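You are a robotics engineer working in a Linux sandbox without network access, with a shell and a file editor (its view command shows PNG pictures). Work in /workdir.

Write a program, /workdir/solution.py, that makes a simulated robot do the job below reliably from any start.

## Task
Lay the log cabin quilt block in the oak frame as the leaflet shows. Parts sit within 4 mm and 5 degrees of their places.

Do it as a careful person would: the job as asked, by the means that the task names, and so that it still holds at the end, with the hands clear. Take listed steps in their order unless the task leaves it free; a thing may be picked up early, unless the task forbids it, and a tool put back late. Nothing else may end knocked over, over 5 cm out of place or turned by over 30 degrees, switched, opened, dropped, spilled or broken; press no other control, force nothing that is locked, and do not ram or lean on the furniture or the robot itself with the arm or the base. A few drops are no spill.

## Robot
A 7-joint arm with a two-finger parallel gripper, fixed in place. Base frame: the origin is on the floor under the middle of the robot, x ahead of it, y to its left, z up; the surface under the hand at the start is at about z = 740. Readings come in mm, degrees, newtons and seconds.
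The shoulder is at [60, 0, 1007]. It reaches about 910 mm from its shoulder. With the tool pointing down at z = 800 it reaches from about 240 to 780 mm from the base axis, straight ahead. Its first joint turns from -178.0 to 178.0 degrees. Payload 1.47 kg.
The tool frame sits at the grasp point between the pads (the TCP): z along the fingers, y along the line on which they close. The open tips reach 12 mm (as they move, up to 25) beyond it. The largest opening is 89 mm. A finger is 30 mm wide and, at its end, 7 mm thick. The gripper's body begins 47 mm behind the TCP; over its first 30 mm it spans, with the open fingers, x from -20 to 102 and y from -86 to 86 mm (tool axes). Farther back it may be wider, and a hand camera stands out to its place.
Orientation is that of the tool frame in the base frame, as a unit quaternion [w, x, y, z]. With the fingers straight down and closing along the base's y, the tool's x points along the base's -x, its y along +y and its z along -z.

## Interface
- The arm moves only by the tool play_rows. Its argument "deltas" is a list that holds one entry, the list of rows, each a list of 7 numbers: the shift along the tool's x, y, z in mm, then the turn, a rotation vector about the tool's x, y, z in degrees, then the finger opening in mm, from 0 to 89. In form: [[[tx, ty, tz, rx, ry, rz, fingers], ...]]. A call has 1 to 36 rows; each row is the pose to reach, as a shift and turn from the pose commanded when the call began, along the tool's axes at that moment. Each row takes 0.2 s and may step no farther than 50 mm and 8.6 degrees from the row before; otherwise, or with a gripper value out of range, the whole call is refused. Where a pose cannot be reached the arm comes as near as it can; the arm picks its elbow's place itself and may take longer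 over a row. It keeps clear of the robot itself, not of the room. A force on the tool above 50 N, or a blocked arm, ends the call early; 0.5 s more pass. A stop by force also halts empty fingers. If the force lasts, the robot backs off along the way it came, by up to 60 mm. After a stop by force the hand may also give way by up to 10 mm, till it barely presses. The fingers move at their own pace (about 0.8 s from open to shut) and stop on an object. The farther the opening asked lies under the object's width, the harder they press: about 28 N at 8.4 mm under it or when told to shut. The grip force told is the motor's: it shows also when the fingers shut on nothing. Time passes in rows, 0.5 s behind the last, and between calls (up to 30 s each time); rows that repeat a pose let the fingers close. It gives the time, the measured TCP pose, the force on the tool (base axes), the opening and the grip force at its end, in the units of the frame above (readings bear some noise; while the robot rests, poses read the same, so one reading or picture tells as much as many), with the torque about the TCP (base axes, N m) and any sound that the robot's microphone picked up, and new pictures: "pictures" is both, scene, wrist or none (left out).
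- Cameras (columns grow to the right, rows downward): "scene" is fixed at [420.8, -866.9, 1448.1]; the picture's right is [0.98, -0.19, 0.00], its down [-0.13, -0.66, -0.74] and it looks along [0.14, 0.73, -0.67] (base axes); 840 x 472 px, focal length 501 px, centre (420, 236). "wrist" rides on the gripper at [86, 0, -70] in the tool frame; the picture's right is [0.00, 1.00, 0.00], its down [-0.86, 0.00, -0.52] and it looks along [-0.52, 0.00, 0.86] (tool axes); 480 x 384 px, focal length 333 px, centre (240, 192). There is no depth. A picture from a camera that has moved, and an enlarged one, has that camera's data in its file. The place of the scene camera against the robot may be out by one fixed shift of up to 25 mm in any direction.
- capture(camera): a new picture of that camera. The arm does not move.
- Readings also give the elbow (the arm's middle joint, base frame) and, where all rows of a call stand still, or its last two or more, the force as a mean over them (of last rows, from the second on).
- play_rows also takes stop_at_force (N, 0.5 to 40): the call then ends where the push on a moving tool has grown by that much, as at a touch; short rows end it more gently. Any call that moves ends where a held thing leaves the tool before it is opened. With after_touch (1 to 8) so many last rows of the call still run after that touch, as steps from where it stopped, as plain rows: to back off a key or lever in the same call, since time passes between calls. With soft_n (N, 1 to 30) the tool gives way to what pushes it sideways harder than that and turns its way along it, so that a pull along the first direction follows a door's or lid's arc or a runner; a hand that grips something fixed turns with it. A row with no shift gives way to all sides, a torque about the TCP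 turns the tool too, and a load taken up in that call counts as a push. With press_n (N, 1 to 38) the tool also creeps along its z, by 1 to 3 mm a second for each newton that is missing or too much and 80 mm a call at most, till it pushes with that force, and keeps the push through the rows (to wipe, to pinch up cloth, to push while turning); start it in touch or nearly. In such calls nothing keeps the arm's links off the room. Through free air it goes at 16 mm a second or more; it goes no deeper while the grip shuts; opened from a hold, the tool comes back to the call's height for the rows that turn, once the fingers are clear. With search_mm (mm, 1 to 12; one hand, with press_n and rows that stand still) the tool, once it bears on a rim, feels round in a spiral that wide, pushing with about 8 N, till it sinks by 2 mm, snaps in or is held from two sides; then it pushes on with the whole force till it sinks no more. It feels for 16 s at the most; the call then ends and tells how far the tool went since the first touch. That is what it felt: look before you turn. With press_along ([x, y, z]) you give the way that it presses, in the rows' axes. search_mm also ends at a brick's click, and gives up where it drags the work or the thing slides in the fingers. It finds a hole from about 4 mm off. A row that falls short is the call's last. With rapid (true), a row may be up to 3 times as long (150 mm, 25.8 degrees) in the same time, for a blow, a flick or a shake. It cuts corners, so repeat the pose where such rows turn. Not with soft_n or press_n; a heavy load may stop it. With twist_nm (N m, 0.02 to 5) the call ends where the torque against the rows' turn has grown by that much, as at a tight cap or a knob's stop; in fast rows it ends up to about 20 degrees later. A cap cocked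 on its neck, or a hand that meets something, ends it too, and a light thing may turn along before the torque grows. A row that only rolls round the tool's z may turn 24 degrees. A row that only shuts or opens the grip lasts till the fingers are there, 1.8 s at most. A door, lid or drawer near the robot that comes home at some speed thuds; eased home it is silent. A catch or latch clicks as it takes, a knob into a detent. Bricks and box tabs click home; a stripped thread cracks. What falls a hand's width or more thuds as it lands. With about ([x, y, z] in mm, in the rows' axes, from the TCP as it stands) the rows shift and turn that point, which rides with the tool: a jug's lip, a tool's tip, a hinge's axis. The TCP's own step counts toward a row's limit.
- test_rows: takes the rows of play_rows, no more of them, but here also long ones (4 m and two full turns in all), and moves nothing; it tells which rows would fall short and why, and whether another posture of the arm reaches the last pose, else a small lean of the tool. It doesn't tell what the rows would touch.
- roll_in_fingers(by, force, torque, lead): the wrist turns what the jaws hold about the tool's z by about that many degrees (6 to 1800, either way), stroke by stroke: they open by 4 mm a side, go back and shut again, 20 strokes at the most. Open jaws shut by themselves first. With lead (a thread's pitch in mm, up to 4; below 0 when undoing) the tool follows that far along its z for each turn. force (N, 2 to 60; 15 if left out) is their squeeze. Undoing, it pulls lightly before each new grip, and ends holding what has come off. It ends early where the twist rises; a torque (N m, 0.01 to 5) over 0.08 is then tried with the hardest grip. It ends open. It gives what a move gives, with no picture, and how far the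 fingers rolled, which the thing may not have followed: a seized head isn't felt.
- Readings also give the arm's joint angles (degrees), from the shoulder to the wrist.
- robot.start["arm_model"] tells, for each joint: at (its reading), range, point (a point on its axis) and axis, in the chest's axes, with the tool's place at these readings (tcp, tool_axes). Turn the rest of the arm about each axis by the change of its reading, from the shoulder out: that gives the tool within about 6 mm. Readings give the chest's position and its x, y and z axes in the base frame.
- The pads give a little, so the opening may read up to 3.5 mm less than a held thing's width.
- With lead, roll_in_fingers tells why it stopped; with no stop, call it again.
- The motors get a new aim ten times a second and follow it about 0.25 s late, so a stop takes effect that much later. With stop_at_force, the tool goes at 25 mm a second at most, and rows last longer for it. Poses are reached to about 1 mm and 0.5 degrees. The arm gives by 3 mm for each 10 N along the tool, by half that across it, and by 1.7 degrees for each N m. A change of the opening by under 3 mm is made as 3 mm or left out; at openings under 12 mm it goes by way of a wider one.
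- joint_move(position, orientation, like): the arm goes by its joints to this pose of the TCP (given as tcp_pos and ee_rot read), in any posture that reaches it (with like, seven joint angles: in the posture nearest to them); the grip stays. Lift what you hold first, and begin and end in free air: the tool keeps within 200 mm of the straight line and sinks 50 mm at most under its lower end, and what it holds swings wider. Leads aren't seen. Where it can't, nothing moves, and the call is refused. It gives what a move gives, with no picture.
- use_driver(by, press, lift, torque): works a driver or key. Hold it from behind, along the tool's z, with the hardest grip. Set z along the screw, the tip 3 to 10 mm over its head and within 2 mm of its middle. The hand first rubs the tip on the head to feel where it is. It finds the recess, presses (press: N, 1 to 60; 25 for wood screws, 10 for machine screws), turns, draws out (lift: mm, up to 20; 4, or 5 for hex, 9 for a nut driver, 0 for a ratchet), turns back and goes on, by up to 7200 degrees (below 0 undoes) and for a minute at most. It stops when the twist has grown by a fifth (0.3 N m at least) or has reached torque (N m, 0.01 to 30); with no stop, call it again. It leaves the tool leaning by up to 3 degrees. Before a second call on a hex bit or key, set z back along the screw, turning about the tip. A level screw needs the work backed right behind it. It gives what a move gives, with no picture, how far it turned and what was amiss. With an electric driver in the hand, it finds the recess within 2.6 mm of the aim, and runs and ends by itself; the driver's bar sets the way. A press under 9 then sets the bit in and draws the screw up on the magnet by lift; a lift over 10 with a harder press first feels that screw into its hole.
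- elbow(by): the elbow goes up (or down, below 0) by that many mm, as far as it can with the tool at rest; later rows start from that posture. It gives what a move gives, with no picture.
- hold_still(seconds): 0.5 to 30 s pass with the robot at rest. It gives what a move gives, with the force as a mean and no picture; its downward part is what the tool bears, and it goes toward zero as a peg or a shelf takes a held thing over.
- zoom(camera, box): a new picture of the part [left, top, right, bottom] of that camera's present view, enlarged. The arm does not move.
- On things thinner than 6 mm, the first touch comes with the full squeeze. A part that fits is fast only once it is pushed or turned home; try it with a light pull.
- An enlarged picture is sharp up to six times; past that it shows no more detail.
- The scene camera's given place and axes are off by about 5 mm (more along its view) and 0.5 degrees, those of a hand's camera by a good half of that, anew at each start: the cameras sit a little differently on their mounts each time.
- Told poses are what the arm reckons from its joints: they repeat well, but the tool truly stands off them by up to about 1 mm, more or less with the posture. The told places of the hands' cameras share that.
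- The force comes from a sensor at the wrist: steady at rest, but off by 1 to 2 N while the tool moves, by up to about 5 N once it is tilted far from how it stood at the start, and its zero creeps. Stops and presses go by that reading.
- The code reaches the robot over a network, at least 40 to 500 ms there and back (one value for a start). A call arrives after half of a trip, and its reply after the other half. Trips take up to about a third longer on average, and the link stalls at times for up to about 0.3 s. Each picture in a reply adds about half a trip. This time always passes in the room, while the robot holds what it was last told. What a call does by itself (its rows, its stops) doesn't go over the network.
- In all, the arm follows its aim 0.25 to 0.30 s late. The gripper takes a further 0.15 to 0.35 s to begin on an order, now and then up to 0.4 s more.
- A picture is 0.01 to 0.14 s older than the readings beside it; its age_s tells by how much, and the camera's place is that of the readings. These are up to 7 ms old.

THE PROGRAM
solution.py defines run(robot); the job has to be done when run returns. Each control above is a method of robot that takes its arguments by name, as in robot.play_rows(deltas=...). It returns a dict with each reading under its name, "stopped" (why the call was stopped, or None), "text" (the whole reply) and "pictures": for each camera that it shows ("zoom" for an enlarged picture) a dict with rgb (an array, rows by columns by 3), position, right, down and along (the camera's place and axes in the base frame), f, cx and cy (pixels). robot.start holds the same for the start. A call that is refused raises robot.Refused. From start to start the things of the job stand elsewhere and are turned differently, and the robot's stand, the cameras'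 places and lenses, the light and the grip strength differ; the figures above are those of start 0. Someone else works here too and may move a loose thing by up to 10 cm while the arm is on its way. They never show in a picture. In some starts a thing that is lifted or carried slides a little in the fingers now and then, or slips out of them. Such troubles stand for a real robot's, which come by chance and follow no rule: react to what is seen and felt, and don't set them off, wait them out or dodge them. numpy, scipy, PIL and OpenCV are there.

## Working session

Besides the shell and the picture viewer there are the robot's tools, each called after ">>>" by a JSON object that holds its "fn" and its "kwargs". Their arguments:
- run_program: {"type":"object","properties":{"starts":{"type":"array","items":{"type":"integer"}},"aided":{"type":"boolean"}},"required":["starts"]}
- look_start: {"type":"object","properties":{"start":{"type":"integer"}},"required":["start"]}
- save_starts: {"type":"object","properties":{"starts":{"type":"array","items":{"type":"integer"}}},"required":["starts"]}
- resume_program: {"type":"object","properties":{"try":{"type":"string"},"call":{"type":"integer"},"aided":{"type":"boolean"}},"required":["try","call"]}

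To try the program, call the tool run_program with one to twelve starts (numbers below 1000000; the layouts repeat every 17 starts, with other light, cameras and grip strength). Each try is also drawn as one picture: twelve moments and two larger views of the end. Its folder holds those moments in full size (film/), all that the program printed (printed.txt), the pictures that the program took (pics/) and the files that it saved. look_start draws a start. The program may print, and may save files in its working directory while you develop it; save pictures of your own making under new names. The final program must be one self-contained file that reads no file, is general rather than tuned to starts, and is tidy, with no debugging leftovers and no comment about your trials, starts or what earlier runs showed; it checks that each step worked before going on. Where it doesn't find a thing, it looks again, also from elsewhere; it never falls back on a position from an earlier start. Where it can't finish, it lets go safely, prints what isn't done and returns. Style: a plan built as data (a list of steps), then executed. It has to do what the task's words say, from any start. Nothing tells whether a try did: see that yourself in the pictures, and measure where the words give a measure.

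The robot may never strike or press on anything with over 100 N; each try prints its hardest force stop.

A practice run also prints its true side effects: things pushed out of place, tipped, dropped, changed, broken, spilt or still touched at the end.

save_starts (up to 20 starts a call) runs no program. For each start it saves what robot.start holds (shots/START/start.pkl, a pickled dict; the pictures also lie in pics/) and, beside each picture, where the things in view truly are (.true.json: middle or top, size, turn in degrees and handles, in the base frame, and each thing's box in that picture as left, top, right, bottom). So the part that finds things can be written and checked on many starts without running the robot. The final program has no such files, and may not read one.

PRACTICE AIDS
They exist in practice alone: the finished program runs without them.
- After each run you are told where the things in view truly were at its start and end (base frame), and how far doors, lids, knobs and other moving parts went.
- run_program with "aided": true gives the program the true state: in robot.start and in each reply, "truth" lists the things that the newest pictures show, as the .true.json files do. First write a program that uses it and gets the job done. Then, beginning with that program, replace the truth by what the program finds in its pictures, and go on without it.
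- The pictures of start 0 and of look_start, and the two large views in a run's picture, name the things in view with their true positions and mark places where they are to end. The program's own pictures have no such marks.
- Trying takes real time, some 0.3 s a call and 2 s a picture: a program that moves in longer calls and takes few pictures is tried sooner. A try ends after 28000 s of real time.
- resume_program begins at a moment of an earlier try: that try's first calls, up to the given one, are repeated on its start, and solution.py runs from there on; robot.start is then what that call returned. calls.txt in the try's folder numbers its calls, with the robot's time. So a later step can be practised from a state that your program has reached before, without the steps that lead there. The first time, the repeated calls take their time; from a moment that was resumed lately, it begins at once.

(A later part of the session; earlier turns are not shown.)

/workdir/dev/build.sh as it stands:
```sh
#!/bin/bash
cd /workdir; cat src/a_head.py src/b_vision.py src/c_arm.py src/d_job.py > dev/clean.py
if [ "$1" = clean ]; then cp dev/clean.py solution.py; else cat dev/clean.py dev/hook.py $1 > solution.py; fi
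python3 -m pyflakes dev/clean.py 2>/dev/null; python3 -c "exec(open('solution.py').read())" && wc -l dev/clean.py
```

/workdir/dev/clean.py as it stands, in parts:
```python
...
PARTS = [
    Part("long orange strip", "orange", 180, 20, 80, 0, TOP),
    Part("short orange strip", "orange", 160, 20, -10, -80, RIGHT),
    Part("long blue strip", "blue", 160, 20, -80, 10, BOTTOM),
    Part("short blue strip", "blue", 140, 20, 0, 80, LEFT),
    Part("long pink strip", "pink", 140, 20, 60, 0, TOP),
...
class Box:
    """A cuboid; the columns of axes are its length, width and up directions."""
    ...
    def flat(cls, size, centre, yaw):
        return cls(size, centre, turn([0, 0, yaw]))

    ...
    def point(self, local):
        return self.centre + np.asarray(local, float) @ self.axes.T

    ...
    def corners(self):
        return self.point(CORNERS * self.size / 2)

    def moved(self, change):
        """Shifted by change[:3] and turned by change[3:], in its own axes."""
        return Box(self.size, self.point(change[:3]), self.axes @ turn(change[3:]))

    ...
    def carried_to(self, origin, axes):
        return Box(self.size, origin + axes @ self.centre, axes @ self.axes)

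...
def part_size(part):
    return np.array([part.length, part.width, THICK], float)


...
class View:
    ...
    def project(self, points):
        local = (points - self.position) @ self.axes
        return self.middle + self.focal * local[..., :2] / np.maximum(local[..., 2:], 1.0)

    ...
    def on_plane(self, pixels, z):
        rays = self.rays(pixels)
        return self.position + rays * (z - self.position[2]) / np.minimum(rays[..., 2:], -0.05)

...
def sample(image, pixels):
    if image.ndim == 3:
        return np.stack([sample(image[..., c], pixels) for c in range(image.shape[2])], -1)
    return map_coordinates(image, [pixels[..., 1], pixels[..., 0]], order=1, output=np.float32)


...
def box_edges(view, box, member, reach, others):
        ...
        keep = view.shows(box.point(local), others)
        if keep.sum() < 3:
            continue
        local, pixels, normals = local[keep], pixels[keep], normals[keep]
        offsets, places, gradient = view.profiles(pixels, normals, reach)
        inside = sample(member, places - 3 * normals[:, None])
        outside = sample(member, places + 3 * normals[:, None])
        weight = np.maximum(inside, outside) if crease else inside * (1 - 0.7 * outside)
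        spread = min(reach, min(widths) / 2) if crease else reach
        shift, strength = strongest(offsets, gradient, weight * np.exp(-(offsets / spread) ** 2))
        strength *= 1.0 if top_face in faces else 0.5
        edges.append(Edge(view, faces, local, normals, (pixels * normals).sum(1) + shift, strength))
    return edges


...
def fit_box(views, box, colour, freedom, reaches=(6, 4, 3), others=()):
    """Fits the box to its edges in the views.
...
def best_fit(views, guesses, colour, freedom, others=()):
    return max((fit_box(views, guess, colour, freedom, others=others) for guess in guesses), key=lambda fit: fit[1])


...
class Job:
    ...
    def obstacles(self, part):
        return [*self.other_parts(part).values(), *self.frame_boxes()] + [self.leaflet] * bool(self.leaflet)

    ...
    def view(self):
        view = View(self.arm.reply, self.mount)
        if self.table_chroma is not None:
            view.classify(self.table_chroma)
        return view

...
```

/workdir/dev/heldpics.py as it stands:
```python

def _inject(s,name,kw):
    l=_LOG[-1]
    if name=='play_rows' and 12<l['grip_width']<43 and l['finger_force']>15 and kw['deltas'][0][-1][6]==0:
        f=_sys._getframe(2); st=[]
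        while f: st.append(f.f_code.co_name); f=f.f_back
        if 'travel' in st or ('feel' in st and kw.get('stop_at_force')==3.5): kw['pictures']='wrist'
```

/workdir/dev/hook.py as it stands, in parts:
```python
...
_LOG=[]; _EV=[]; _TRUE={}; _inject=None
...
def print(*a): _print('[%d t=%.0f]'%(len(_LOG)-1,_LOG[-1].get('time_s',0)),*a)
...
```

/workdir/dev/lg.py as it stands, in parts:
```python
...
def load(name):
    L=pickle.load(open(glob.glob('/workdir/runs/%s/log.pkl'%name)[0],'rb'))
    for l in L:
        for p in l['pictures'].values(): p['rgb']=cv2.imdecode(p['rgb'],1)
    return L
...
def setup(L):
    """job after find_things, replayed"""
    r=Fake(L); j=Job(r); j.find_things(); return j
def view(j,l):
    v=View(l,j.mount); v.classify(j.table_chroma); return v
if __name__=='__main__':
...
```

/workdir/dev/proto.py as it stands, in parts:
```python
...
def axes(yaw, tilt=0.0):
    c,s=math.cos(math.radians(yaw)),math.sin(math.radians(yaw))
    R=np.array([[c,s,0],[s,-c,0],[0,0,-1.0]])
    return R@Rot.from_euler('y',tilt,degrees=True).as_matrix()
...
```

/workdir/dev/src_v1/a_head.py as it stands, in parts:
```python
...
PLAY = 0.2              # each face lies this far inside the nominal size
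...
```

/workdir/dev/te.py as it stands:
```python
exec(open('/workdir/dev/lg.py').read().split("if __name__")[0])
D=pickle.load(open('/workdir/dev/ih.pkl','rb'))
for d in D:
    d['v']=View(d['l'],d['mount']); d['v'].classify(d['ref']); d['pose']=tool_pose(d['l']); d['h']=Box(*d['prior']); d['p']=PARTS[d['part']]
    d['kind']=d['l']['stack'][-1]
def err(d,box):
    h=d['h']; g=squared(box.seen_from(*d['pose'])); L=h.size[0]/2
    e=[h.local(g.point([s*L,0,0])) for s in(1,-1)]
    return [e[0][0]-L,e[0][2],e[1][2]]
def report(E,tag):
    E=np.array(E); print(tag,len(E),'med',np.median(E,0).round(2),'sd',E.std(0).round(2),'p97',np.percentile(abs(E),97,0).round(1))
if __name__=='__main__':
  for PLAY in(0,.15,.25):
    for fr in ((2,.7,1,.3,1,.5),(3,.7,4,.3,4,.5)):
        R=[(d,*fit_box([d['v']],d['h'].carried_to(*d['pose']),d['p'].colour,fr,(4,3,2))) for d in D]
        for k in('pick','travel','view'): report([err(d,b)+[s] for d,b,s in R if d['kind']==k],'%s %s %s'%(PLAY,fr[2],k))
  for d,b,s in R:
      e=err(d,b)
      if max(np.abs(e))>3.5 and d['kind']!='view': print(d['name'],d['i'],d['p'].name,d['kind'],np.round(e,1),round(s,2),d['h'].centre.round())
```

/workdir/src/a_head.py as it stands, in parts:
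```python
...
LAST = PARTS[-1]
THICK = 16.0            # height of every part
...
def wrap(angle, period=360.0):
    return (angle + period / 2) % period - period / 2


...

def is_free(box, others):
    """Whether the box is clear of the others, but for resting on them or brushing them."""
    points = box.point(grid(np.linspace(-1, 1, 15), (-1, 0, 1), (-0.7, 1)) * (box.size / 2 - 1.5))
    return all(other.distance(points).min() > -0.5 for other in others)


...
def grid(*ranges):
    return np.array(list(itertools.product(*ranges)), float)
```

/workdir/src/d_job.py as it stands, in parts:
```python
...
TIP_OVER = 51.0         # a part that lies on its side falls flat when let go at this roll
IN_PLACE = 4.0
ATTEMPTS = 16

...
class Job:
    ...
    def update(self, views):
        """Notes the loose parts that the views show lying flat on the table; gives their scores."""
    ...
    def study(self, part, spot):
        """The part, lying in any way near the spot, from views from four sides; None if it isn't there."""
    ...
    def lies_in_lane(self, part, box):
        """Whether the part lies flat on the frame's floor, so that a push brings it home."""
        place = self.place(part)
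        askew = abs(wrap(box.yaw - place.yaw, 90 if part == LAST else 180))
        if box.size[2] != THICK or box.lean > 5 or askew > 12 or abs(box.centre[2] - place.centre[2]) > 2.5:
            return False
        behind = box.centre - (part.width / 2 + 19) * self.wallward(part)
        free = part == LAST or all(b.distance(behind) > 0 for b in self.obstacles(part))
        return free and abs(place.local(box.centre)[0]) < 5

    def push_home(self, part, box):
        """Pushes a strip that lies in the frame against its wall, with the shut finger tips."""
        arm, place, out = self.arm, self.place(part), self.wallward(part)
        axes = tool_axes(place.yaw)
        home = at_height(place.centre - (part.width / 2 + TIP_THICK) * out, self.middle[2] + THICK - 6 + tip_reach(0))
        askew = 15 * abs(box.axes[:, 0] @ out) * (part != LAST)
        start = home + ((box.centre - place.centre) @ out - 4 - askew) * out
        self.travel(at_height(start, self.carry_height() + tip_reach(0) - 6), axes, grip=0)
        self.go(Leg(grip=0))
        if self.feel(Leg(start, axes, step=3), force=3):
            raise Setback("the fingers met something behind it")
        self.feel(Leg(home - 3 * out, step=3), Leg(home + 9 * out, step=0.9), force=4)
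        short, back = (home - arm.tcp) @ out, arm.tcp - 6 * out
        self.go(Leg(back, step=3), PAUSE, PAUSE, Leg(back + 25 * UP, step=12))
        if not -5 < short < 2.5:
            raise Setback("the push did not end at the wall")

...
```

View /tmp/a.png

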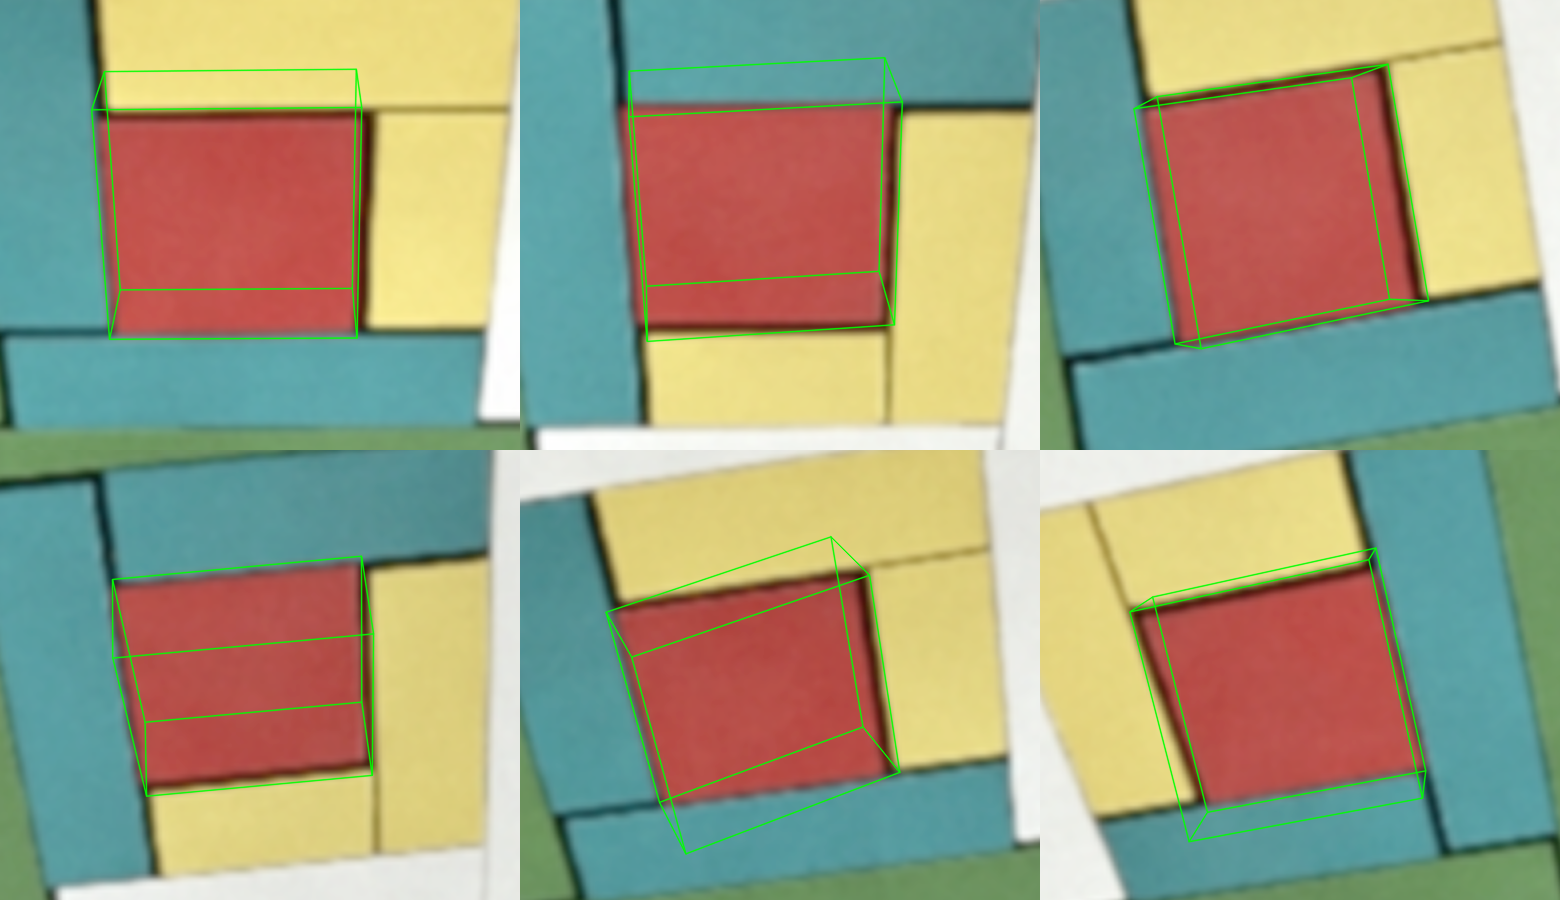

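```bash
cd /workdir && cp dev/clean.py /tmp/old_clean.py && python3 - <<'EOF'
def sub(fn,a,b,cnt=1):
    s=open(fn).read(); assert s.count(a)>=1,(fn,a); open(fn,'w').write(s.replace(a,b,cnt))
B='src/b_vision.py'
sub(B,'''        spread = min(reach, min(widths) / 2) if crease else reach
''','''        # Just inside the right edge lies the colour of the wider face; past a gap or a crease it doesn't.
        face = sample(view.image, view.project(box.point(local - np.eye(3)[k] * s * 8)))[:, None]
        unlike = np.linalg.norm(sample(view.image, places - 2 * normals[:, None]) - face, axis=-1)
        weight *= 0.15 + 0.85 * np.exp(-(unlike / (0.3 * np.linalg.norm(face, axis=-1) + 10)) ** 2)
        spread = min(reach, min(widths) / 2) if crease else reach
''')
EOF
dev/build.sh dev/heldpics.py; cat > dev/tc.py <<'EOF'
# confirm views: fit scores and offsets
import sys
exec(open('/workdir/dev/lg.py').read().split("if __name__")[0])
if sys.argv[1]=='old': exec(open('/tmp/old_clean.py').read())
for name in sys.argv[2:]:
    L=load(name); j=setup(L); j.loose={}; out=[]
    idx=[i for i,l in enumerate(L) if l['pictures'] and l['stack'][-4:-2]==['confirm','look']]
    for k,part in enumerate(PARTS):
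        if 2*k+1>=len(idx): break
        j.laid=PARTS[:k]; vs=[view(j,L[i]) for i in idx[2*k:2*k+2]]; place=j.place(part)
        box,score=best_fit(vs,[place.moved([a,0,0,0,0,0]) for a in (0,-1.5,1.5)],part.colour,(1.5,1.5,2,1,2,1.5),j.obstacles(part))
        out.append('%.2f/%.1f/%.1f'%(score,np.linalg.norm(box.corners()-place.corners(),axis=1).max(),box.lean))
    print(name,*out)
    idx=[i for i,l in enumerate(L) if l['pictures'] and 'check_block' in l['stack']]
    if idx:
        j.laid=PARTS[:]; vs=[view(j,L[i]) for i in idx]; out=[]
        for part in PARTS:
            place=j.place(part)
            box,score=best_fit(vs,[place.moved([a,0,0,0,0,0]) for a in (0,-1.5,1.5)],part.colour,(1.5,1.5,2,1,2,1.5),j.obstacles(part))
            out.append('%.2f/%.1f/%.1f'%(score,np.linalg.norm(box.corners()-place.corners(),axis=1).max(),box.lean))
        print('  final',*out)
EOF
python3 dev/tc.py old 013_start0 013_start6; python3 dev/tc.py new 013_start0 013_start6; cat > /tmp/t2.py <<'EOF'
exec(open('/workdir/dev/te.py').read().split("if __name__=='__main__':\n  for PLAY")[0])
for tag in('new','old'):
    if tag=='old': exec(open('/tmp/old_clean.py').read())
    for fr in ((2,.7,1,.3,1,.5),(3,.7,4,.3,4,.5)):
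        R=[(d,*fit_box([d['v']],d['h'].carried_to(*d['pose']),d['p'].colour,fr,(6,4,3))) for d in D]
        for k in('pick','travel'): report([err(d,b)+[s] for d,b,s in R if d['kind']==k],'%s %s %s'%(tag,fr[2],k))
EOF
python3 /tmp/t2.py; cat dev/tv.py
```

```text
1336 dev/clean.py
013_start0 1.00/1.1/1.2 1.00/1.5/0.9 0.99/1.8/0.9 1.00/0.8/0.4 1.00/0.7/0.4 1.00/1.4/0.6 1.00/2.0/0.6 1.00/0.5/0.4 1.00/0.8/0.6 1.00/0.5/0.3 1.00/1.7/0.5 1.00/0.9/0.8 1.00/1.7/2.3 1.00/1.4/2.1 0.99/3.2/1.3
  final 1.00/1.5/0.1 1.00/1.7/1.2 0.98/2.1/1.5 1.00/2.1/0.7 1.00/2.0/0.3 1.00/1.5/0.7 0.99/2.7/1.9 0.95/2.1/0.8 1.00/2.2/0.2 1.00/1.6/0.2 1.00/2.3/0.7 0.92/1.7/0.3 0.99/2.6/1.1 1.00/1.4/0.2 0.78/3.3/1.0
013_start6 1.00/1.3/1.3 1.00/1.9/0.8 0.99/2.4/0.9 1.00/1.1/0.8 1.00/0.7/0.5 1.00/1.5/0.7 1.00/1.9/0.6 1.00/1.3/0.6 1.00/1.5/0.7 1.00/1.6/1.2 1.00/2.5/0.8 1.00/1.3/1.0 1.00/1.0/1.7 1.00/1.8/2.4 0.85/4.1/5.1
013_start0 1.00/1.1/1.3 1.00/1.5/0.8 0.99/1.3/1.2 1.00/0.7/0.3 1.00/0.7/0.5 1.00/1.3/0.6 1.00/2.0/0.7 1.00/0.9/0.1 1.00/0.8/0.7 1.00/0.5/0.3 1.00/2.0/0.9 1.00/1.0/0.9 1.00/1.3/1.3 1.00/1.6/1.0 0.99/3.2/1.3
  final 1.00/1.5/0.1 1.00/1.7/1.2 0.98/2.0/1.3 1.00/2.2/0.7 1.00/1.9/0.2 1.00/1.5/0.7 0.99/2.3/1.0 1.00/2.3/0.2 1.00/2.2/0.2 1.00/1.6/0.2 1.00/2.1/0.8 1.00/1.7/0.7 0.99/2.6/1.1 1.00/1.4/0.2 0.99/3.0/0.8
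013_start6 1.00/1.3/1.3 1.00/1.9/0.7 0.99/2.4/0.9 1.00/1.7/0.8 1.00/0.7/0.5 1.00/1.5/0.7 1.00/2.5/0.7 1.00/1.3/0.6 1.00/1.5/0.7 1.00/0.9/0.4 1.00/2.5/0.8 1.00/1.4/1.0 1.00/1.0/1.7 1.00/0.9/1.1 1.00/1.8/1.4
new 1 pick 73 med [ 0.01 -0.29  0.22  1.  ] sd [0.61 0.89 0.93 0.09] p97 [1.3 2.  2.  1. ]
new 1 travel 71 med [-0.22 -0.28  0.35  1.  ] sd [0.75 0.84 0.76 0.02] p97 [1.5 2.  1.6 1. ]
new 4 pick 73 med [-0.01 -0.36  0.11  0.99] sd [0.65 1.31 1.75 0.13] p97 [1.4 2.9 4.  1. ]
new 4 travel 71 med [-0.31 -0.31  0.32  1.  ] sd [0.78 1.23 1.49 0.02] p97 [1.5 3.4 3.9 1. ]
old 1 pick 73 med [ 0.   -0.37  0.25  1.  ] sd [0.6  0.83 0.86 0.09] p97 [1.3 2.  1.9 1. ]
old 1 travel 71 med [-0.31 -0.46  0.37  1.  ] sd [0.73 0.74 0.66 0.02] p97 [1.5 2.  1.4 1. ]
old 4 pick 73 med [-0.02 -0.52  0.15  0.99] sd [0.63 1.27 1.73 0.12] p97 [1.4 3.  4.  1. ]
old 4 travel 71 med [-0.35 -0.47  0.38  1.  ] sd [0.73 1.13 1.26 0.03] p97 [1.5 3.4 2.4 1. ]
import sys,pickle,glob,time
exec(open('src/a_head.py').read()+open('src/b_vision.py').read())
from PIL import Image
PAL=np.array([(170,150,110),(80,50,20),(255,0,0),(255,255,0),(0,200,200),(255,255,255),(0,160,0),(255,120,200),(0,0,255),(255,128,0)],'u1')
def lab(v):
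    im=PAL[v.labels].copy(); im[(v.labels==5)&~v.mask('white')]=(60,60,60); im[~v.clear]//=2; return im
if __name__=='__main__':
  for fn in sorted(glob.glob('runs/006_start*/log.pkl')):
    L=pickle.load(open(fn,'rb')); t0=time.time()
    T={t['name']:t for l in L for t in l['truth']}
    V=[View(l,np.zeros(6)) for l in L[1:10]]
    ref=np.median(np.concatenate([v.chroma[v.clear] for v in V[:3]]),0)
    for v in V: v.classify(ref)
    s,c,yaw=find_frame(V[0]); t1=time.time()
    c1,yaw1,m,q1=fit_frame(V[:1],c,yaw,np.zeros(6),False,(6,3))
    c2,yaw2,m,q=fit_frame([V[0]]+V[3:7],c1,yaw1,np.zeros(6),True,(12,7,4,2.5,2))
    for v in V: v.remount(m)
    print(fn[5:16],round(s,2),c.round(),yaw,'|',c1.round(1),round(q1,2),'|',c2.round(1),round(yaw2,2),m.round(2),round(q,2),np.round(ring_side(V[0],c2,yaw2),1),round(t1-t0,1),round(time.time()-t1,1))
    lf=find_leaflet(V[:3],c2,740); t=T.get('leaflet',dict(centre=0,size=0,yaw=0))
    print('   leaflet',lf.point([-148,0,-160]).round(),round(lf.yaw),lf.size.round(),t['centre'],t['size'],t['yaw'])
    out=[]
    for p in PARTS:
        c=[flat_part(b,p,740) for v in V[:3] for b in find_blobs(v,p.colour,300)]
        c.sort(key=lambda x:-x[1]); t=T[p.name]
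        bad=[round(s,2) for b,s in c if np.linalg.norm(b.centre-t['centre'])>10 and s>0.2]
        b,s=c[0]; out.append('%.2f/%.0f/%.0f%s'%(s,np.linalg.norm(b.centre-t['centre']),abs(wrap(b.yaw-t['yaw'],90)),bad or ''))
    print('   ',*out)
```

```bash
cd /workdir && python3 - <<'EOF'
def sub(fn,a,b,cnt=1):
    s=open(fn).read(); assert s.count(a)>=1,(fn,a); open(fn,'w').write(s.replace(a,b,cnt))
D='src/d_job.py'
sub(D,'''        place = self.place(part)
        return all(np.linalg.norm(box.corners() - corner, axis=1).min() < IN_PLACE for corner in place.corners())
''','''        place = self.place(part)
        ends = box.point(grid((-part.length / 2, part.length / 2), [0], [0]))
        return (box.size[2] == THICK and np.linalg.norm(box.centre - place.centre) < 4.5 and box.lean < 5
                and askew(box, place) < 4 and np.abs(ends[:, 2] - place.centre[2]).max() < 4)
''')
sub(D,'''        askew = abs(wrap(box.yaw - place.yaw, 90 if part == LAST else 180))
        if box.size[2] != THICK or box.lean > 5 or askew > 12 or abs(box.centre[2] - place.centre[2]) > 2.5:
''','''        if box.size[2] != THICK or box.lean > 5 or askew(box, place) > 12 or abs(box.centre[2] - place.centre[2]) > 2.5:
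''')
sub(D,'''        askew = 15 * abs(box.axes[:, 0] @ out) * (part != LAST)
        start = home + ((box.centre - place.centre) @ out - 4 - askew) * out
''','''        start = home + ((box.centre - place.centre) @ out - 4 - 15 * abs(box.axes[:, 0] @ out)) * out
''')
sub(D,'IN_PLACE = 4.0\n','')
sub('src/a_head.py','def is_free(','''def askew(box, other):
    """The angle between two like boxes, seen from above."""
    return abs(wrap(box.yaw - other.yaw, 90 if box.size[0] == box.size[1] else 180))


def is_free(''')
EOF
cat > dev/drops.py <<'EOF'

_rng=None; _dropped={}
def _inject(s,name,kw):
    """practice only: lets go of the held part at a random moment, to exercise the recovery"""
    global _rng
    if _rng is None: _rng=np.random.default_rng(int(abs(_LOG[0]['tcp_pos'][0])*10+abs(_LOG[0]['tcp_pos'][1]))+SEED)
    l=_LOG[-1]
    if not(name=='play_rows' and 12<l['grip_width']<43 and l['finger_force']>15 and kw['deltas'][0][-1][6]==0): return
    f=_sys._getframe(2); st=[]; job=None
    while f:
        st.append(f.f_code.co_name)
        if isinstance(f.f_locals.get('self'),Job): job=f.f_locals['self']
        f=f.f_back
    if job.held is None or _dropped.get(job.part,0)>=1 or 'insert' not in st: return
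    rows=kw['deltas'][0]; travel='travel' in st
    if _rng.random()>(P_TRAVEL if travel else P_LOW): return
    _dropped[job.part]=1
    k=max(1,int(round(len(rows)*(1-_rng.random()**1.5*(0.75 if travel else 1)))))
    r=s._r.play_rows(**{**kw,'deltas':[rows[:k]],'pictures':'none'})
    if travel:
        roll=_rng.choice([0,1,1])*_rng.uniform(-55,55); yaw=_rng.uniform(-20,20); n=8
        dx,dy=_rng.uniform(-12,12,2)
        r=s._r.play_rows(deltas=[[[dx*i/n,dy*i/n,-8*i/n,roll*i/n,0,yaw*i/n,0] for i in range(1,n+1)]],pictures='none')
        r=s._r.play_rows(deltas=[[[0,0,0,0,0,0,l['grip_width']+25]]],pictures='none')
        r=s._r.play_rows(deltas=[[[0,0,-12,0,0,0,l['grip_width']+25]]],pictures='none')
        r=s._r.play_rows(deltas=[[[0,0,0,-roll*i/n,0,-yaw*i/n,0] for i in range(1,n+1)]],pictures='none')
    else:
        r=s._r.play_rows(deltas=[[[0,0,0,0,0,0,l['grip_width']+7]]],pictures='none')
        r=s._r.play_rows(deltas=[[[0,0,-8*i,0,0,0,l['grip_width']+7] for i in (1,2,3)]],pictures='none')
    r=dict(r); r['stopped']='test drop: the held thing left the tool'
    return r
SEED=0; P_TRAVEL=0.7; P_LOW=0.3
EOF
dev/build.sh dev/drops.py
```

```text
1340 dev/clean.py
```

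>>> {"fn": "run_program", "kwargs": {"starts": [1,2,3,4,5,7], "aided": true}}

```text
start 1: the program ran to its end; ended at 539 s after 204 calls; force stops 0; side effects: none; picture: runs/014_start1/film.png
truly, at the start (base frame, mm): red square middle [612.0, -355.0, 748.0], turned -26.0 degrees; short yellow strip middle [435.0, 214.0, 748.0], turned 33.0 degrees; long yellow strip middle [574.0, -448.0, 748.0], turned 38.0 degrees; short teal strip middle [495.0, 109.0, 748.0], turned 0.0 degrees; long teal strip middle [719.0, -288.0, 748.0], turned -32.0 degrees; short white strip middle [864.0, 286.0, 748.0], turned 10.0 degrees; long white strip middle [745.0, 159.0, 748.0], turned 0.0 degrees; short green strip middle [628.0, 300.0, 748.0], turned -10.0 degrees; long green strip middle [880.0, -281.0, 748.0], turned -33.0 degrees; short pink strip middle [490.0, -368.0, 748.0], turned -15.0 degrees; long pink strip middle [733.0, -409.0, 748.0], turned -4.0 degrees; short blue strip middle [501.0, 158.0, 748.0], turned -8.0 degrees; long blue strip middle [692.0, 224.0, 748.0], turned 16.0 degrees; short orange strip middle [486.0, -262.0, 748.0], turned -13.0 degrees; long orange strip middle [708.0, 102.0, 748.0], turned 11.0 degrees; oak frame middle [648.0, -100.0, 750.0], turned -90.0 degrees
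truly, at the end (base frame, mm): red square middle [612.0, -355.0, 748.0], turned -26.0 degrees; short yellow strip middle [435.0, 214.0, 748.0], turned 33.0 degrees; long yellow strip middle [574.0, -448.0, 748.0], turned 38.0 degrees; short teal strip middle [495.0, 109.0, 748.0], turned 0.0 degrees; long teal strip middle [719.0, -288.0, 748.0], turned -32.0 degrees; short white strip middle [864.0, 286.0, 748.0], turned 10.0 degrees; long white strip middle [745.0, 159.0, 748.0], turned 0.0 degrees; short green strip middle [628.0, 300.0, 748.0], turned -10.0 degrees; short pink strip middle [490.0, -368.0, 748.0], turned -15.0 degrees; long pink strip middle [733.0, -409.0, 748.0], turned -4.0 degrees; short blue strip middle [609.0, -33.0, 769.0], turned -1.0 degrees; long blue strip middle [549.0, -91.0, 760.0], turned -90.0 degrees; short orange strip middle [620.0, -181.0, 760.0], turned 0.0 degrees; long orange strip middle [710.0, -101.0, 760.0], turned 90.0 degrees; oak frame middle [647.0, -101.0, 750.0], turned -90.0 degrees; leaflet middle [925.0, 4.0, 873.0], turned -92.0 degrees
[18 t=65] long orange strip: it slipped out of the fingers; trying again
[62 t=184] short orange strip: it slipped out of the fingers; trying again
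[107 t=297] long blue strip: it slipped out of the fingers; trying again
[161 t=443] short blue strip: it slipped out of the fingers; trying again
[189 t=537] Stopped: the short blue strip was not found. Not done: lay the short blue strip; lay the long pink strip; lay the short pink strip; lay the long green strip; lay the short green strip; lay the long white strip; lay the short white strip; lay the long teal strip; lay the short teal strip; lay the long yellow strip; lay the short yellow strip; lay the red square; check the block

start 2: the program ran to its end; ended at 1874 s after 846 calls; force stops 0; side effects: none; picture: runs/014_start2/film.png
truly, at the start (base frame, mm): red square middle [537.0, -501.0, 748.0], turned 6.0 degrees; short yellow strip middle [452.0, 230.0, 748.0], turned -9.0 degrees; long yellow strip middle [626.0, -438.0, 748.0], turned -21.0 degrees; short teal strip middle [419.0, -25.0, 748.0], turned 11.0 degrees; long teal strip middle [686.0, -301.0, 748.0], turned 5.0 degrees; short white strip middle [717.0, 249.0, 748.0], turned 1.0 degrees; long white strip middle [749.0, 147.0, 748.0], turned -8.0 degrees; short green strip middle [505.0, 310.0, 748.0], turned 11.0 degrees; long green strip middle [751.0, -350.0, 748.0], turned 0.0 degrees; short pink strip middle [498.0, -346.0, 748.0], turned 4.0 degrees; long pink strip middle [791.0, -434.0, 748.0], turned -17.0 degrees; short blue strip middle [507.0, 169.0, 748.0], turned -8.0 degrees; long blue strip middle [715.0, 201.0, 748.0], turned -7.0 degrees; short orange strip middle [523.0, -273.0, 748.0], turned -18.0 degrees; long orange strip middle [690.0, 72.0, 748.0], turned 11.0 degrees
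truly, at the end (base frame, mm): red square middle [615.0, -153.0, 776.0], turned 19.0 degrees; short yellow strip middle [620.0, -121.0, 760.0], turned 0.0 degrees; long yellow strip middle [651.0, -100.0, 760.0], turned -90.0 degrees; short teal strip middle [631.0, -59.0, 760.0], turned 0.0 degrees; long teal strip middle [589.0, -90.0, 760.0], turned -90.0 degrees; short white strip middle [621.0, -141.0, 760.0], turned 0.0 degrees; long white strip middle [671.0, -99.0, 760.0], turned -90.0 degrees; short green strip middle [631.0, -39.0, 760.0], turned 0.0 degrees; long green strip middle [570.0, -90.0, 760.0], turned -90.0 degrees; short pink strip middle [621.0, -160.0, 760.0], turned 0.0 degrees; long pink strip middle [691.0, -99.0, 760.0], turned 90.0 degrees; short blue strip middle [630.0, -19.0, 760.0], turned 0.0 degrees; long blue strip middle [550.0, -90.0, 760.0], turned -90.0 degrees; short orange strip middle [620.0, -180.0, 760.0], turned 0.0 degrees; long orange strip middle [711.0, -99.0, 760.0], turned -90.0 degrees; oak frame middle [648.0, -100.0, 750.0], turned -90.0 degrees
[20 t=54] long orange strip: it slipped out of the fingers; trying again
[64 t=150] short orange strip: it slipped out of the fingers; trying again
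[100 t=234] long blue strip: it slipped out of the fingers; trying again
[120 t=287] short blue strip: it slipped out of the fingers; trying again
[226 t=523] long pink strip: it slipped out of the fingers; trying again
[278 t=652] short pink strip: it slipped out of the fingers; trying again
[496 t=1148] long green strip: it slipped out of the fingers; trying again
[529 t=1226] short green strip: it slipped out of the fingers; trying again
[575 t=1325] long white strip: it slipped out of the fingers; trying again
[596 t=1377] short white strip: it slipped out of the fingers; trying again
[639 t=1476] long teal strip: it slipped out of the fingers; trying again
[671 t=1552] short teal strip: it slipped out of the fingers; trying again
[714 t=1650] long yellow strip: it slipped out of the fingers; trying again
[749 t=1730] short yellow strip: it slipped out of the fingers; trying again
[769 t=1789] red square: it slipped out of the fingers; trying again
[797 t=1872] Stopped: the red square was not found. Not done: lay the red square; check the block

start 3: the program ran to its end; ended at 1839 s after 714 calls; force stops 0; side effects: none; picture: runs/014_start3/film.png
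truly, at the start (base frame, mm): red square middle [449.0, -435.0, 748.0], turned -28.0 degrees; short yellow strip middle [487.0, 227.0, 748.0], turned -36.0 degrees; long yellow strip middle [540.0, -427.0, 748.0], turned -22.0 degrees; short teal strip middle [657.0, 89.0, 748.0], turned 11.0 degrees; long teal strip middle [767.0, -299.0, 748.0], turned -1.0 degrees; short white strip middle [693.0, 330.0, 748.0], turned -21.0 degrees; long white strip middle [758.0, 140.0, 748.0], turned -15.0 degrees; short green strip middle [569.0, 313.0, 748.0], turned -26.0 degrees; long green strip middle [730.0, -376.0, 748.0], turned 5.0 degrees; short pink strip middle [463.0, -353.0, 748.0], turned -14.0 degrees; long pink strip middle [713.0, -454.0, 748.0], turned -24.0 degrees; short blue strip middle [511.0, 149.0, 748.0], turned 12.0 degrees; long blue strip middle [661.0, 224.0, 748.0], turned 5.0 degrees; short orange strip middle [579.0, -277.0, 748.0], turned -6.0 degrees; long orange strip middle [794.0, 74.0, 748.0], turned 5.0 degrees
truly, at the end (base frame, mm): red square middle [623.0, -122.0, 776.0], turned -15.0 degrees; short yellow strip middle [620.0, -121.0, 760.0], turned -1.0 degrees; long yellow strip middle [651.0, -101.0, 760.0], turned -90.0 degrees; short teal strip middle [631.0, -59.0, 760.0], turned 0.0 degrees; long teal strip middle [589.0, -91.0, 760.0], turned -90.0 degrees; short white strip middle [621.0, -141.0, 760.0], turned 0.0 degrees; long white strip middle [671.0, -100.0, 760.0], turned -90.0 degrees; short green strip middle [630.0, -39.0, 760.0], turned -180.0 degrees; long green strip middle [569.0, -90.0, 760.0], turned -90.0 degrees; short pink strip middle [621.0, -161.0, 760.0], turned 0.0 degrees; long pink strip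 middle [691.0, -100.0, 760.0], turned -90.0 degrees; short blue strip middle [630.0, -19.0, 760.0], turned 0.0 degrees; long blue strip middle [549.0, -90.0, 760.0], turned 90.0 degrees; short orange strip middle [620.0, -180.0, 760.0], turned 0.0 degrees; long orange strip middle [710.0, -100.0, 760.0], turned -90.0 degrees; oak frame middle [647.0, -100.0, 750.0], turned -90.0 degrees
[29 t=87] long orange strip: it slipped out of the fingers; trying again
[51 t=142] long orange strip: the fingers did not close on it as planned; trying again
[62 t=173] long orange strip: the fingers did not close on it as planned; trying again
[94 t=263] short orange strip: it slipped out of the fingers; trying again
[139 t=377] long blue strip: it slipped out of the fingers; trying again
[198 t=530] short blue strip: it slipped out of the fingers; trying again
[252 t=667] long pink strip: it slipped out of the fingers; trying again
[296 t=780] short pink strip: it slipped out of the fingers; trying again
[350 t=920] long green strip: it slipped out of the fingers; trying again
[401 t=1066] short green strip: it slipped out of the fingers; trying again
[434 t=1163] long white strip: it slipped out of the fingers; trying again
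[457 t=1230] short white strip: it slipped out of the fingers; trying again
[492 t=1326] long teal strip: it slipped out of the fingers; trying again
[512 t=1388] short teal strip: it slipped out of the fingers; trying again
[559 t=1521] long yellow strip: it slipped out of the fingers; trying again
[591 t=1616] short yellow strip: it slipped out of the fingers; trying again
[635 t=1739] red square: it slipped out of the fingers; trying again
[663 t=1837] Stopped: the red square was not found. Not done: lay the red square; check the block

start 4: the program ran to its end; ended at 1696 s after 813 calls; force stops 0; side effects: none; picture: runs/014_start4/film.png
truly, at the start (base frame, mm): red square middle [455.0, -366.0, 748.0], turned -14.0 degrees; short yellow strip middle [423.0, 213.0, 748.0], turned 25.0 degrees; long yellow strip middle [590.0, -437.0, 748.0], turned 5.0 degrees; short teal strip middle [449.0, 49.0, 748.0], turned 14.0 degrees; long teal strip middle [762.0, -262.0, 748.0], turned 4.0 degrees; short white strip middle [808.0, 294.0, 748.0], turned 5.0 degrees; long white strip middle [732.0, 154.0, 748.0], turned -2.0 degrees; short green strip middle [596.0, 310.0, 748.0], turned -19.0 degrees; long green strip middle [728.0, -358.0, 748.0], turned -5.0 degrees; short pink strip middle [574.0, -360.0, 748.0], turned 13.0 degrees; long pink strip middle [736.0, -441.0, 748.0], turned 28.0 degrees; short blue strip middle [472.0, 137.0, 748.0], turned -5.0 degrees; long blue strip middle [662.0, 213.0, 748.0], turned -13.0 degrees; short orange strip middle [518.0, -282.0, 748.0], turned -22.0 degrees; long orange strip middle [709.0, 110.0, 748.0], turned -4.0 degrees
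truly, at the end (base frame, mm): red square middle [620.0, -89.0, 760.0], turned 90.0 degrees; short yellow strip middle [620.0, -121.0, 760.0], turned 0.0 degrees; long yellow strip middle [650.0, -101.0, 760.0], turned -90.0 degrees; short teal strip middle [630.0, -59.0, 760.0], turned 0.0 degrees; long teal strip middle [588.0, -91.0, 760.0], turned 90.0 degrees; short white strip middle [619.0, -141.0, 760.0], turned 0.0 degrees; long white strip middle [670.0, -101.0, 760.0], turned -90.0 degrees; short green strip middle [629.0, -39.0, 760.0], turned 0.0 degrees; long green strip middle [569.0, -90.0, 760.0], turned -90.0 degrees; short pink strip middle [620.0, -161.0, 760.0], turned 0.0 degrees; long pink strip middle [690.0, -99.0, 760.0], turned -90.0 degrees; short blue strip middle [629.0, -20.0, 760.0], turned 0.0 degrees; long blue strip middle [549.0, -91.0, 760.0], turned -90.0 degrees; short orange strip middle [620.0, -181.0, 760.0], turned 0.0 degrees; long orange strip middle [710.0, -100.0, 760.0], turned 90.0 degrees; oak frame middle [647.0, -100.0, 750.0], turned -90.0 degrees
[18 t=53] long orange strip: it slipped out of the fingers; trying again
[97 t=221] short orange strip: it slipped out of the fingers; trying again
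[149 t=330] long blue strip: it slipped out of the fingers; trying again
[169 t=381] short blue strip: it slipped out of the fingers; trying again
[212 t=475] long pink strip: it slipped out of the fingers; trying again
[352 t=792] short pink strip: it slipped out of the fingers; trying again
[406 t=905] long green strip: it slipped out of the fingers; trying again
[449 t=997] short green strip: it slipped out of the fingers; trying again
[484 t=1072] long white strip: it slipped out of the fingers; trying again
[515 t=1144] short white strip: it slipped out of the fingers; trying again
[573 t=1262] long teal strip: it slipped out of the fingers; trying again
[617 t=1362] short teal strip: it slipped out of the fingers; trying again
[677 t=1495] short yellow strip: it slipped out of the fingers; trying again
[707 t=1557] short yellow strip: the fingers met something behind it; trying again
[739 t=1635] red square: it slipped out of the fingers; trying again
[767 t=1696] The block is laid.

start 5: the program ran to its end; ended at 1489 s after 712 calls; force stops 0; side effects: none; picture: runs/014_start5/film.png
truly, at the start (base frame, mm): red square middle [463.0, -484.0, 748.0], turned -19.0 degrees; short yellow strip middle [408.0, 116.0, 748.0], turned 33.0 degrees; long yellow strip middle [469.0, -411.0, 748.0], turned -10.0 degrees; short teal strip middle [452.0, -10.0, 748.0], turned 39.0 degrees; long teal strip middle [742.0, -259.0, 748.0], turned -4.0 degrees; short white strip middle [674.0, 333.0, 748.0], turned 36.0 degrees; long white strip middle [769.0, 152.0, 748.0], turned 1.0 degrees; short green strip middle [490.0, 284.0, 748.0], turned 18.0 degrees; long green strip middle [724.0, -365.0, 748.0], turned 2.0 degrees; short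 pink strip middle [486.0, -331.0, 748.0], turned 35.0 degrees; long pink strip middle [747.0, -431.0, 748.0], turned -15.0 degrees; short blue strip middle [590.0, 160.0, 748.0], turned 3.0 degrees; long blue strip middle [715.0, 210.0, 748.0], turned -7.0 degrees; short orange strip middle [529.0, -256.0, 748.0], turned 0.0 degrees; long orange strip middle [718.0, 110.0, 748.0], turned 3.0 degrees; oak frame middle [648.0, -100.0, 750.0], turned -90.0 degrees
truly, at the end (base frame, mm): red square middle [621.0, -90.0, 760.0], turned 0.0 degrees; short yellow strip middle [621.0, -122.0, 760.0], turned 0.0 degrees; long yellow strip middle [651.0, -101.0, 760.0], turned -90.0 degrees; short teal strip middle [630.0, -60.0, 760.0], turned 0.0 degrees; long teal strip middle [589.0, -91.0, 760.0], turned -90.0 degrees; short white strip middle [620.0, -141.0, 760.0], turned 0.0 degrees; long white strip middle [671.0, -100.0, 760.0], turned -90.0 degrees; short green strip middle [631.0, -40.0, 760.0], turned 0.0 degrees; long green strip middle [569.0, -92.0, 760.0], turned -90.0 degrees; short pink strip middle [621.0, -161.0, 760.0], turned 0.0 degrees; long pink strip middle [691.0, -100.0, 760.0], turned 90.0 degrees; short blue strip middle [629.0, -20.0, 760.0], turned 0.0 degrees; long blue strip middle [549.0, -91.0, 760.0], turned 90.0 degrees; short orange strip middle [621.0, -181.0, 760.0], turned 0.0 degrees; long orange strip middle [711.0, -100.0, 760.0], turned -90.0 degrees; oak frame middle [648.0, -100.0, 750.0], turned -90.0 degrees
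[18 t=55] long orange strip: it slipped out of the fingers; trying again
[38 t=97] long orange strip: the fingers met something on the way down; trying again
[91 t=212] long blue strip: it slipped out of the fingers; trying again
[135 t=313] short blue strip: it slipped out of the fingers; trying again
[184 t=420] long pink strip: it slipped out of the fingers; trying again
[260 t=586] long green strip: it slipped out of the fingers; trying again
[311 t=711] short green strip: it slipped out of the fingers; trying again
[368 t=826] long white strip: it slipped out of the fingers; trying again
[389 t=877] short white strip: it slipped out of the fingers; trying again
[443 t=993] long teal strip: it slipped out of the fingers; trying again
[486 t=1087] short teal strip: it slipped out of the fingers; trying again
[532 t=1187] long yellow strip: it slipped out of the fingers; trying again
[578 t=1287] short yellow strip: it slipped out of the fingers; trying again
[612 t=1368] red square: it slipped out of the fingers; trying again
[640 t=1427] red square: the fingers met something behind it; trying again
[668 t=1489] The block is laid.

start 7: the program ran to its end; ended at 1461 s after 621 calls; force stops 0; side effects: none; picture: runs/014_start7/film.png
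truly, at the start (base frame, mm): red square middle [579.0, -484.0, 748.0], turned -34.0 degrees; short yellow strip middle [408.0, 164.0, 748.0], turned 1.0 degrees; long yellow strip middle [563.0, -424.0, 748.0], turned 3.0 degrees; short teal strip middle [486.0, 65.0, 748.0], turned 30.0 degrees; long teal strip middle [739.0, -281.0, 748.0], turned -19.0 degrees; short white strip middle [876.0, 268.0, 748.0], turned 22.0 degrees; long white strip middle [701.0, 144.0, 748.0], turned -25.0 degrees; short green strip middle [518.0, 305.0, 748.0], turned -2.0 degrees; long green strip middle [754.0, -356.0, 748.0], turned 18.0 degrees; short pink strip middle [546.0, -381.0, 748.0], turned -2.0 degrees; long pink strip middle [773.0, -420.0, 748.0], turned -3.0 degrees; short blue strip middle [533.0, 164.0, 748.0], turned 3.0 degrees; long blue strip middle [658.0, 229.0, 748.0], turned 14.0 degrees; short orange strip middle [512.0, -292.0, 748.0], turned 18.0 degrees; long orange strip middle [713.0, 78.0, 748.0], turned -4.0 degrees
truly, at the end (base frame, mm): red square middle [620.0, -90.0, 760.0], turned 0.0 degrees; short yellow strip middle [621.0, -121.0, 760.0], turned 0.0 degrees; long yellow strip middle [651.0, -100.0, 760.0], turned -90.0 degrees; short teal strip middle [631.0, -59.0, 760.0], turned 0.0 degrees; long teal strip middle [589.0, -90.0, 760.0], turned -90.0 degrees; short white strip middle [621.0, -141.0, 760.0], turned 0.0 degrees; long white strip middle [671.0, -101.0, 760.0], turned -90.0 degrees; short green strip middle [631.0, -39.0, 760.0], turned 0.0 degrees; long green strip middle [569.0, -91.0, 760.0], turned -90.0 degrees; short pink strip middle [621.0, -161.0, 760.0], turned 0.0 degrees; long pink strip middle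 [691.0, -100.0, 760.0], turned -90.0 degrees; short blue strip middle [631.0, -20.0, 760.0], turned 0.0 degrees; long blue strip middle [550.0, -90.0, 760.0], turned -90.0 degrees; short orange strip middle [621.0, -181.0, 760.0], turned 0.0 degrees; long orange strip middle [711.0, -100.0, 760.0], turned -90.0 degrees; oak frame middle [648.0, -100.0, 750.0], turned -90.0 degrees
[18 t=58] long orange strip: it slipped out of the fingers; trying again
[83 t=211] long blue strip: it slipped out of the fingers; trying again
[168 t=416] long pink strip: it slipped out of the fingers; trying again
[200 t=504] short pink strip: it slipped out of the fingers; trying again
[243 t=612] long green strip: it slipped out of the fingers; trying again
[274 t=689] short green strip: the fingers did not close on it as planned; trying again
[286 t=728] short green strip: it slipped out of the fingers; trying again
[330 t=839] long white strip: it slipped out of the fingers; trying again
[404 t=1014] long teal strip: it slipped out of the fingers; trying again
[448 t=1123] short teal strip: it slipped out of the fingers; trying again
[483 t=1211] long yellow strip: it slipped out of the fingers; trying again
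[503 t=1269] short yellow strip: it slipped out of the fingers; trying again
[549 t=1389] red square: it slipped out of the fingers; trying again
[577 t=1461] The block is laid.
```

```bash
cd /workdir && cat > dev/mkst.py <<'EOF'
# dataset of four-view studies with truth
import sys,re
exec(open('/workdir/dev/lg.py').read().split("if __name__")[0])
D=[]
for name in sys.argv[1:]:
    L=load(name); j=setup(L); T={}; i=0; k=0; run_=[]
    for i,l in enumerate(L):
        for t in l.get('truth') or []: T[t['name']]=t
        if l['pictures'] and 'study' in l['stack']:
            run_.append(i)
            if len(run_)==4:
                # current part: first one not truly home, or the last home one if confirming
                home=[p.name in T and np.linalg.norm(np.array(T[p.name]['centre'])-j.place(p).centre)<4.5 and T[p.name]['tilt']%180<3 for p in PARTS]
                k=home.index(False) if False in home else 15
                spot=np.mean([view(j,L[m]).on_plane(np.array([239.5,191.5]),j.table+16) for m in run_],0)
                if k==15 or 'confirm' in l['stack'] or np.linalg.norm(np.array(T[PARTS[k].name]['centre'])-spot)>70: k-=1
                if k>=0 and np.linalg.norm(np.array(T[PARTS[k].name]['centre'])-spot)<70:
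                    D.append(dict(name=name,i=i,k=k,spot=spot,truth=T[PARTS[k].name],
                      loose={p.name:T[p.name] for p in PARTS[k+1:] if p.name in T},
                      ls=[{q:L[m][q] for q in('tcp_pos','ee_rot','grip_width','pictures')} for m in run_],
                      job={q:getattr(j,q) for q in('mount','table_chroma','table','middle','yaw')}))
                run_=[]
pickle.dump(D,open('/workdir/dev/st.pkl','wb')); print(len(D))
EOF
cat > dev/ts.py <<'EOF'
import sys,time
exec(open('/workdir/dev/lg.py').read().split("if __name__")[0])
D=pickle.load(open('/workdir/dev/st.pkl','rb'))
def prep(d):
    j=Job.__new__(Job); j.__dict__.update(d['job']); j.leaflet=None; j.laid=PARTS[:d['k']]
    j.loose={p:Box.flat(part_size(p),d['loose'][p.name]['centre'],d['loose'][p.name]['yaw']) for p in PARTS if p.name in d['loose']}
    vs=[view(j,l) for l in d['ls']]; it=iter(vs); j.look=lambda *a,**k:next(it)
    return j,vs,PARTS[d['k']]
def errs(d,box):
    t=d['truth']; b=box; k=int(np.argmin(b.size)); tilt=math.degrees(math.acos(abs(b.axes[2,k]))); tt=min(t['tilt'],180-t['tilt'])
    return np.linalg.norm(b.centre-t['centre']),abs(tilt-tt),abs(wrap(b.yaw-t['yaw'],90)),tt
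if __name__=='__main__':
    sel=[int(a) for a in sys.argv[1:]] or range(len(D)); E=[]; t0=time.time()
    for n in sel:
        d=D[n]; j,vs,part=prep(d); box=j.study(part,d['spot'])
        e=errs(d,box) if box else (99,99,99,d['truth']['tilt']); E.append(e)
        if e[0]>3 or e[1]>5 or e[2]>4 or len(sel)<10: print(n,d['name'],d['i'],part.name,d['truth']['centre'],np.round(e,1),box and round(box.lean,1))
    E=np.array(E); print(len(E),'median',np.median(E,0).round(1),'p90',np.percentile(E,90,0).round(1),'s/each %.1f'%((time.time()-t0)/len(E)))
EOF
python3 dev/mkst.py 013_start0 013_start6 014_start{1,2,3,4,5,7} && timeout 550 python3 dev/ts.py
```

```text
113
8 014_start1 167 short blue strip [609.0, -33.0, 769.0] [99 99 99  8] None
9 014_start1 175 short blue strip [609.0, -33.0, 769.0] [99 99 99  8] None
10 014_start1 189 short blue strip [609.0, -33.0, 769.0] [99 99 99  8] None
18 014_start2 232 long pink strip [624.0, -121.0, 769.0] [99 99 99  8] None
40 014_start2 783 red square [615.0, -153.0, 776.0] [99 99 99  0] None
50 014_start3 356 long green strip [658.0, -116.0, 770.0] [99 99 99 10] None
59 014_start3 641 red square [623.0, -122.0, 776.0] [99 99 99  0] None
60 014_start3 649 red square [623.0, -122.0, 776.0] [99 99 99  0] None
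61 014_start3 663 red square [623.0, -122.0, 776.0] [99 99 99  0] NoneTraceback (most recent call last):
  File "/workdir/dev/ts.py", line 16, in <module>
    e=errs(d,box) if box else (99,99,99,d['truth']['tilt']); E.append(e)
      ~~~~^^^^^^^
  File "/workdir/dev/ts.py", line 10, in errs
    t=d['truth']; b=box; k=int(np.argmin(b.size)); tilt=math.degrees(math.acos(abs(b.axes[2,k]))); tt=min(t['tilt'],180-t['tilt'])
                                                                     ~~~~~~~~~^^^^^^^^^^^^^^^^^^
ValueError: math domain error
```

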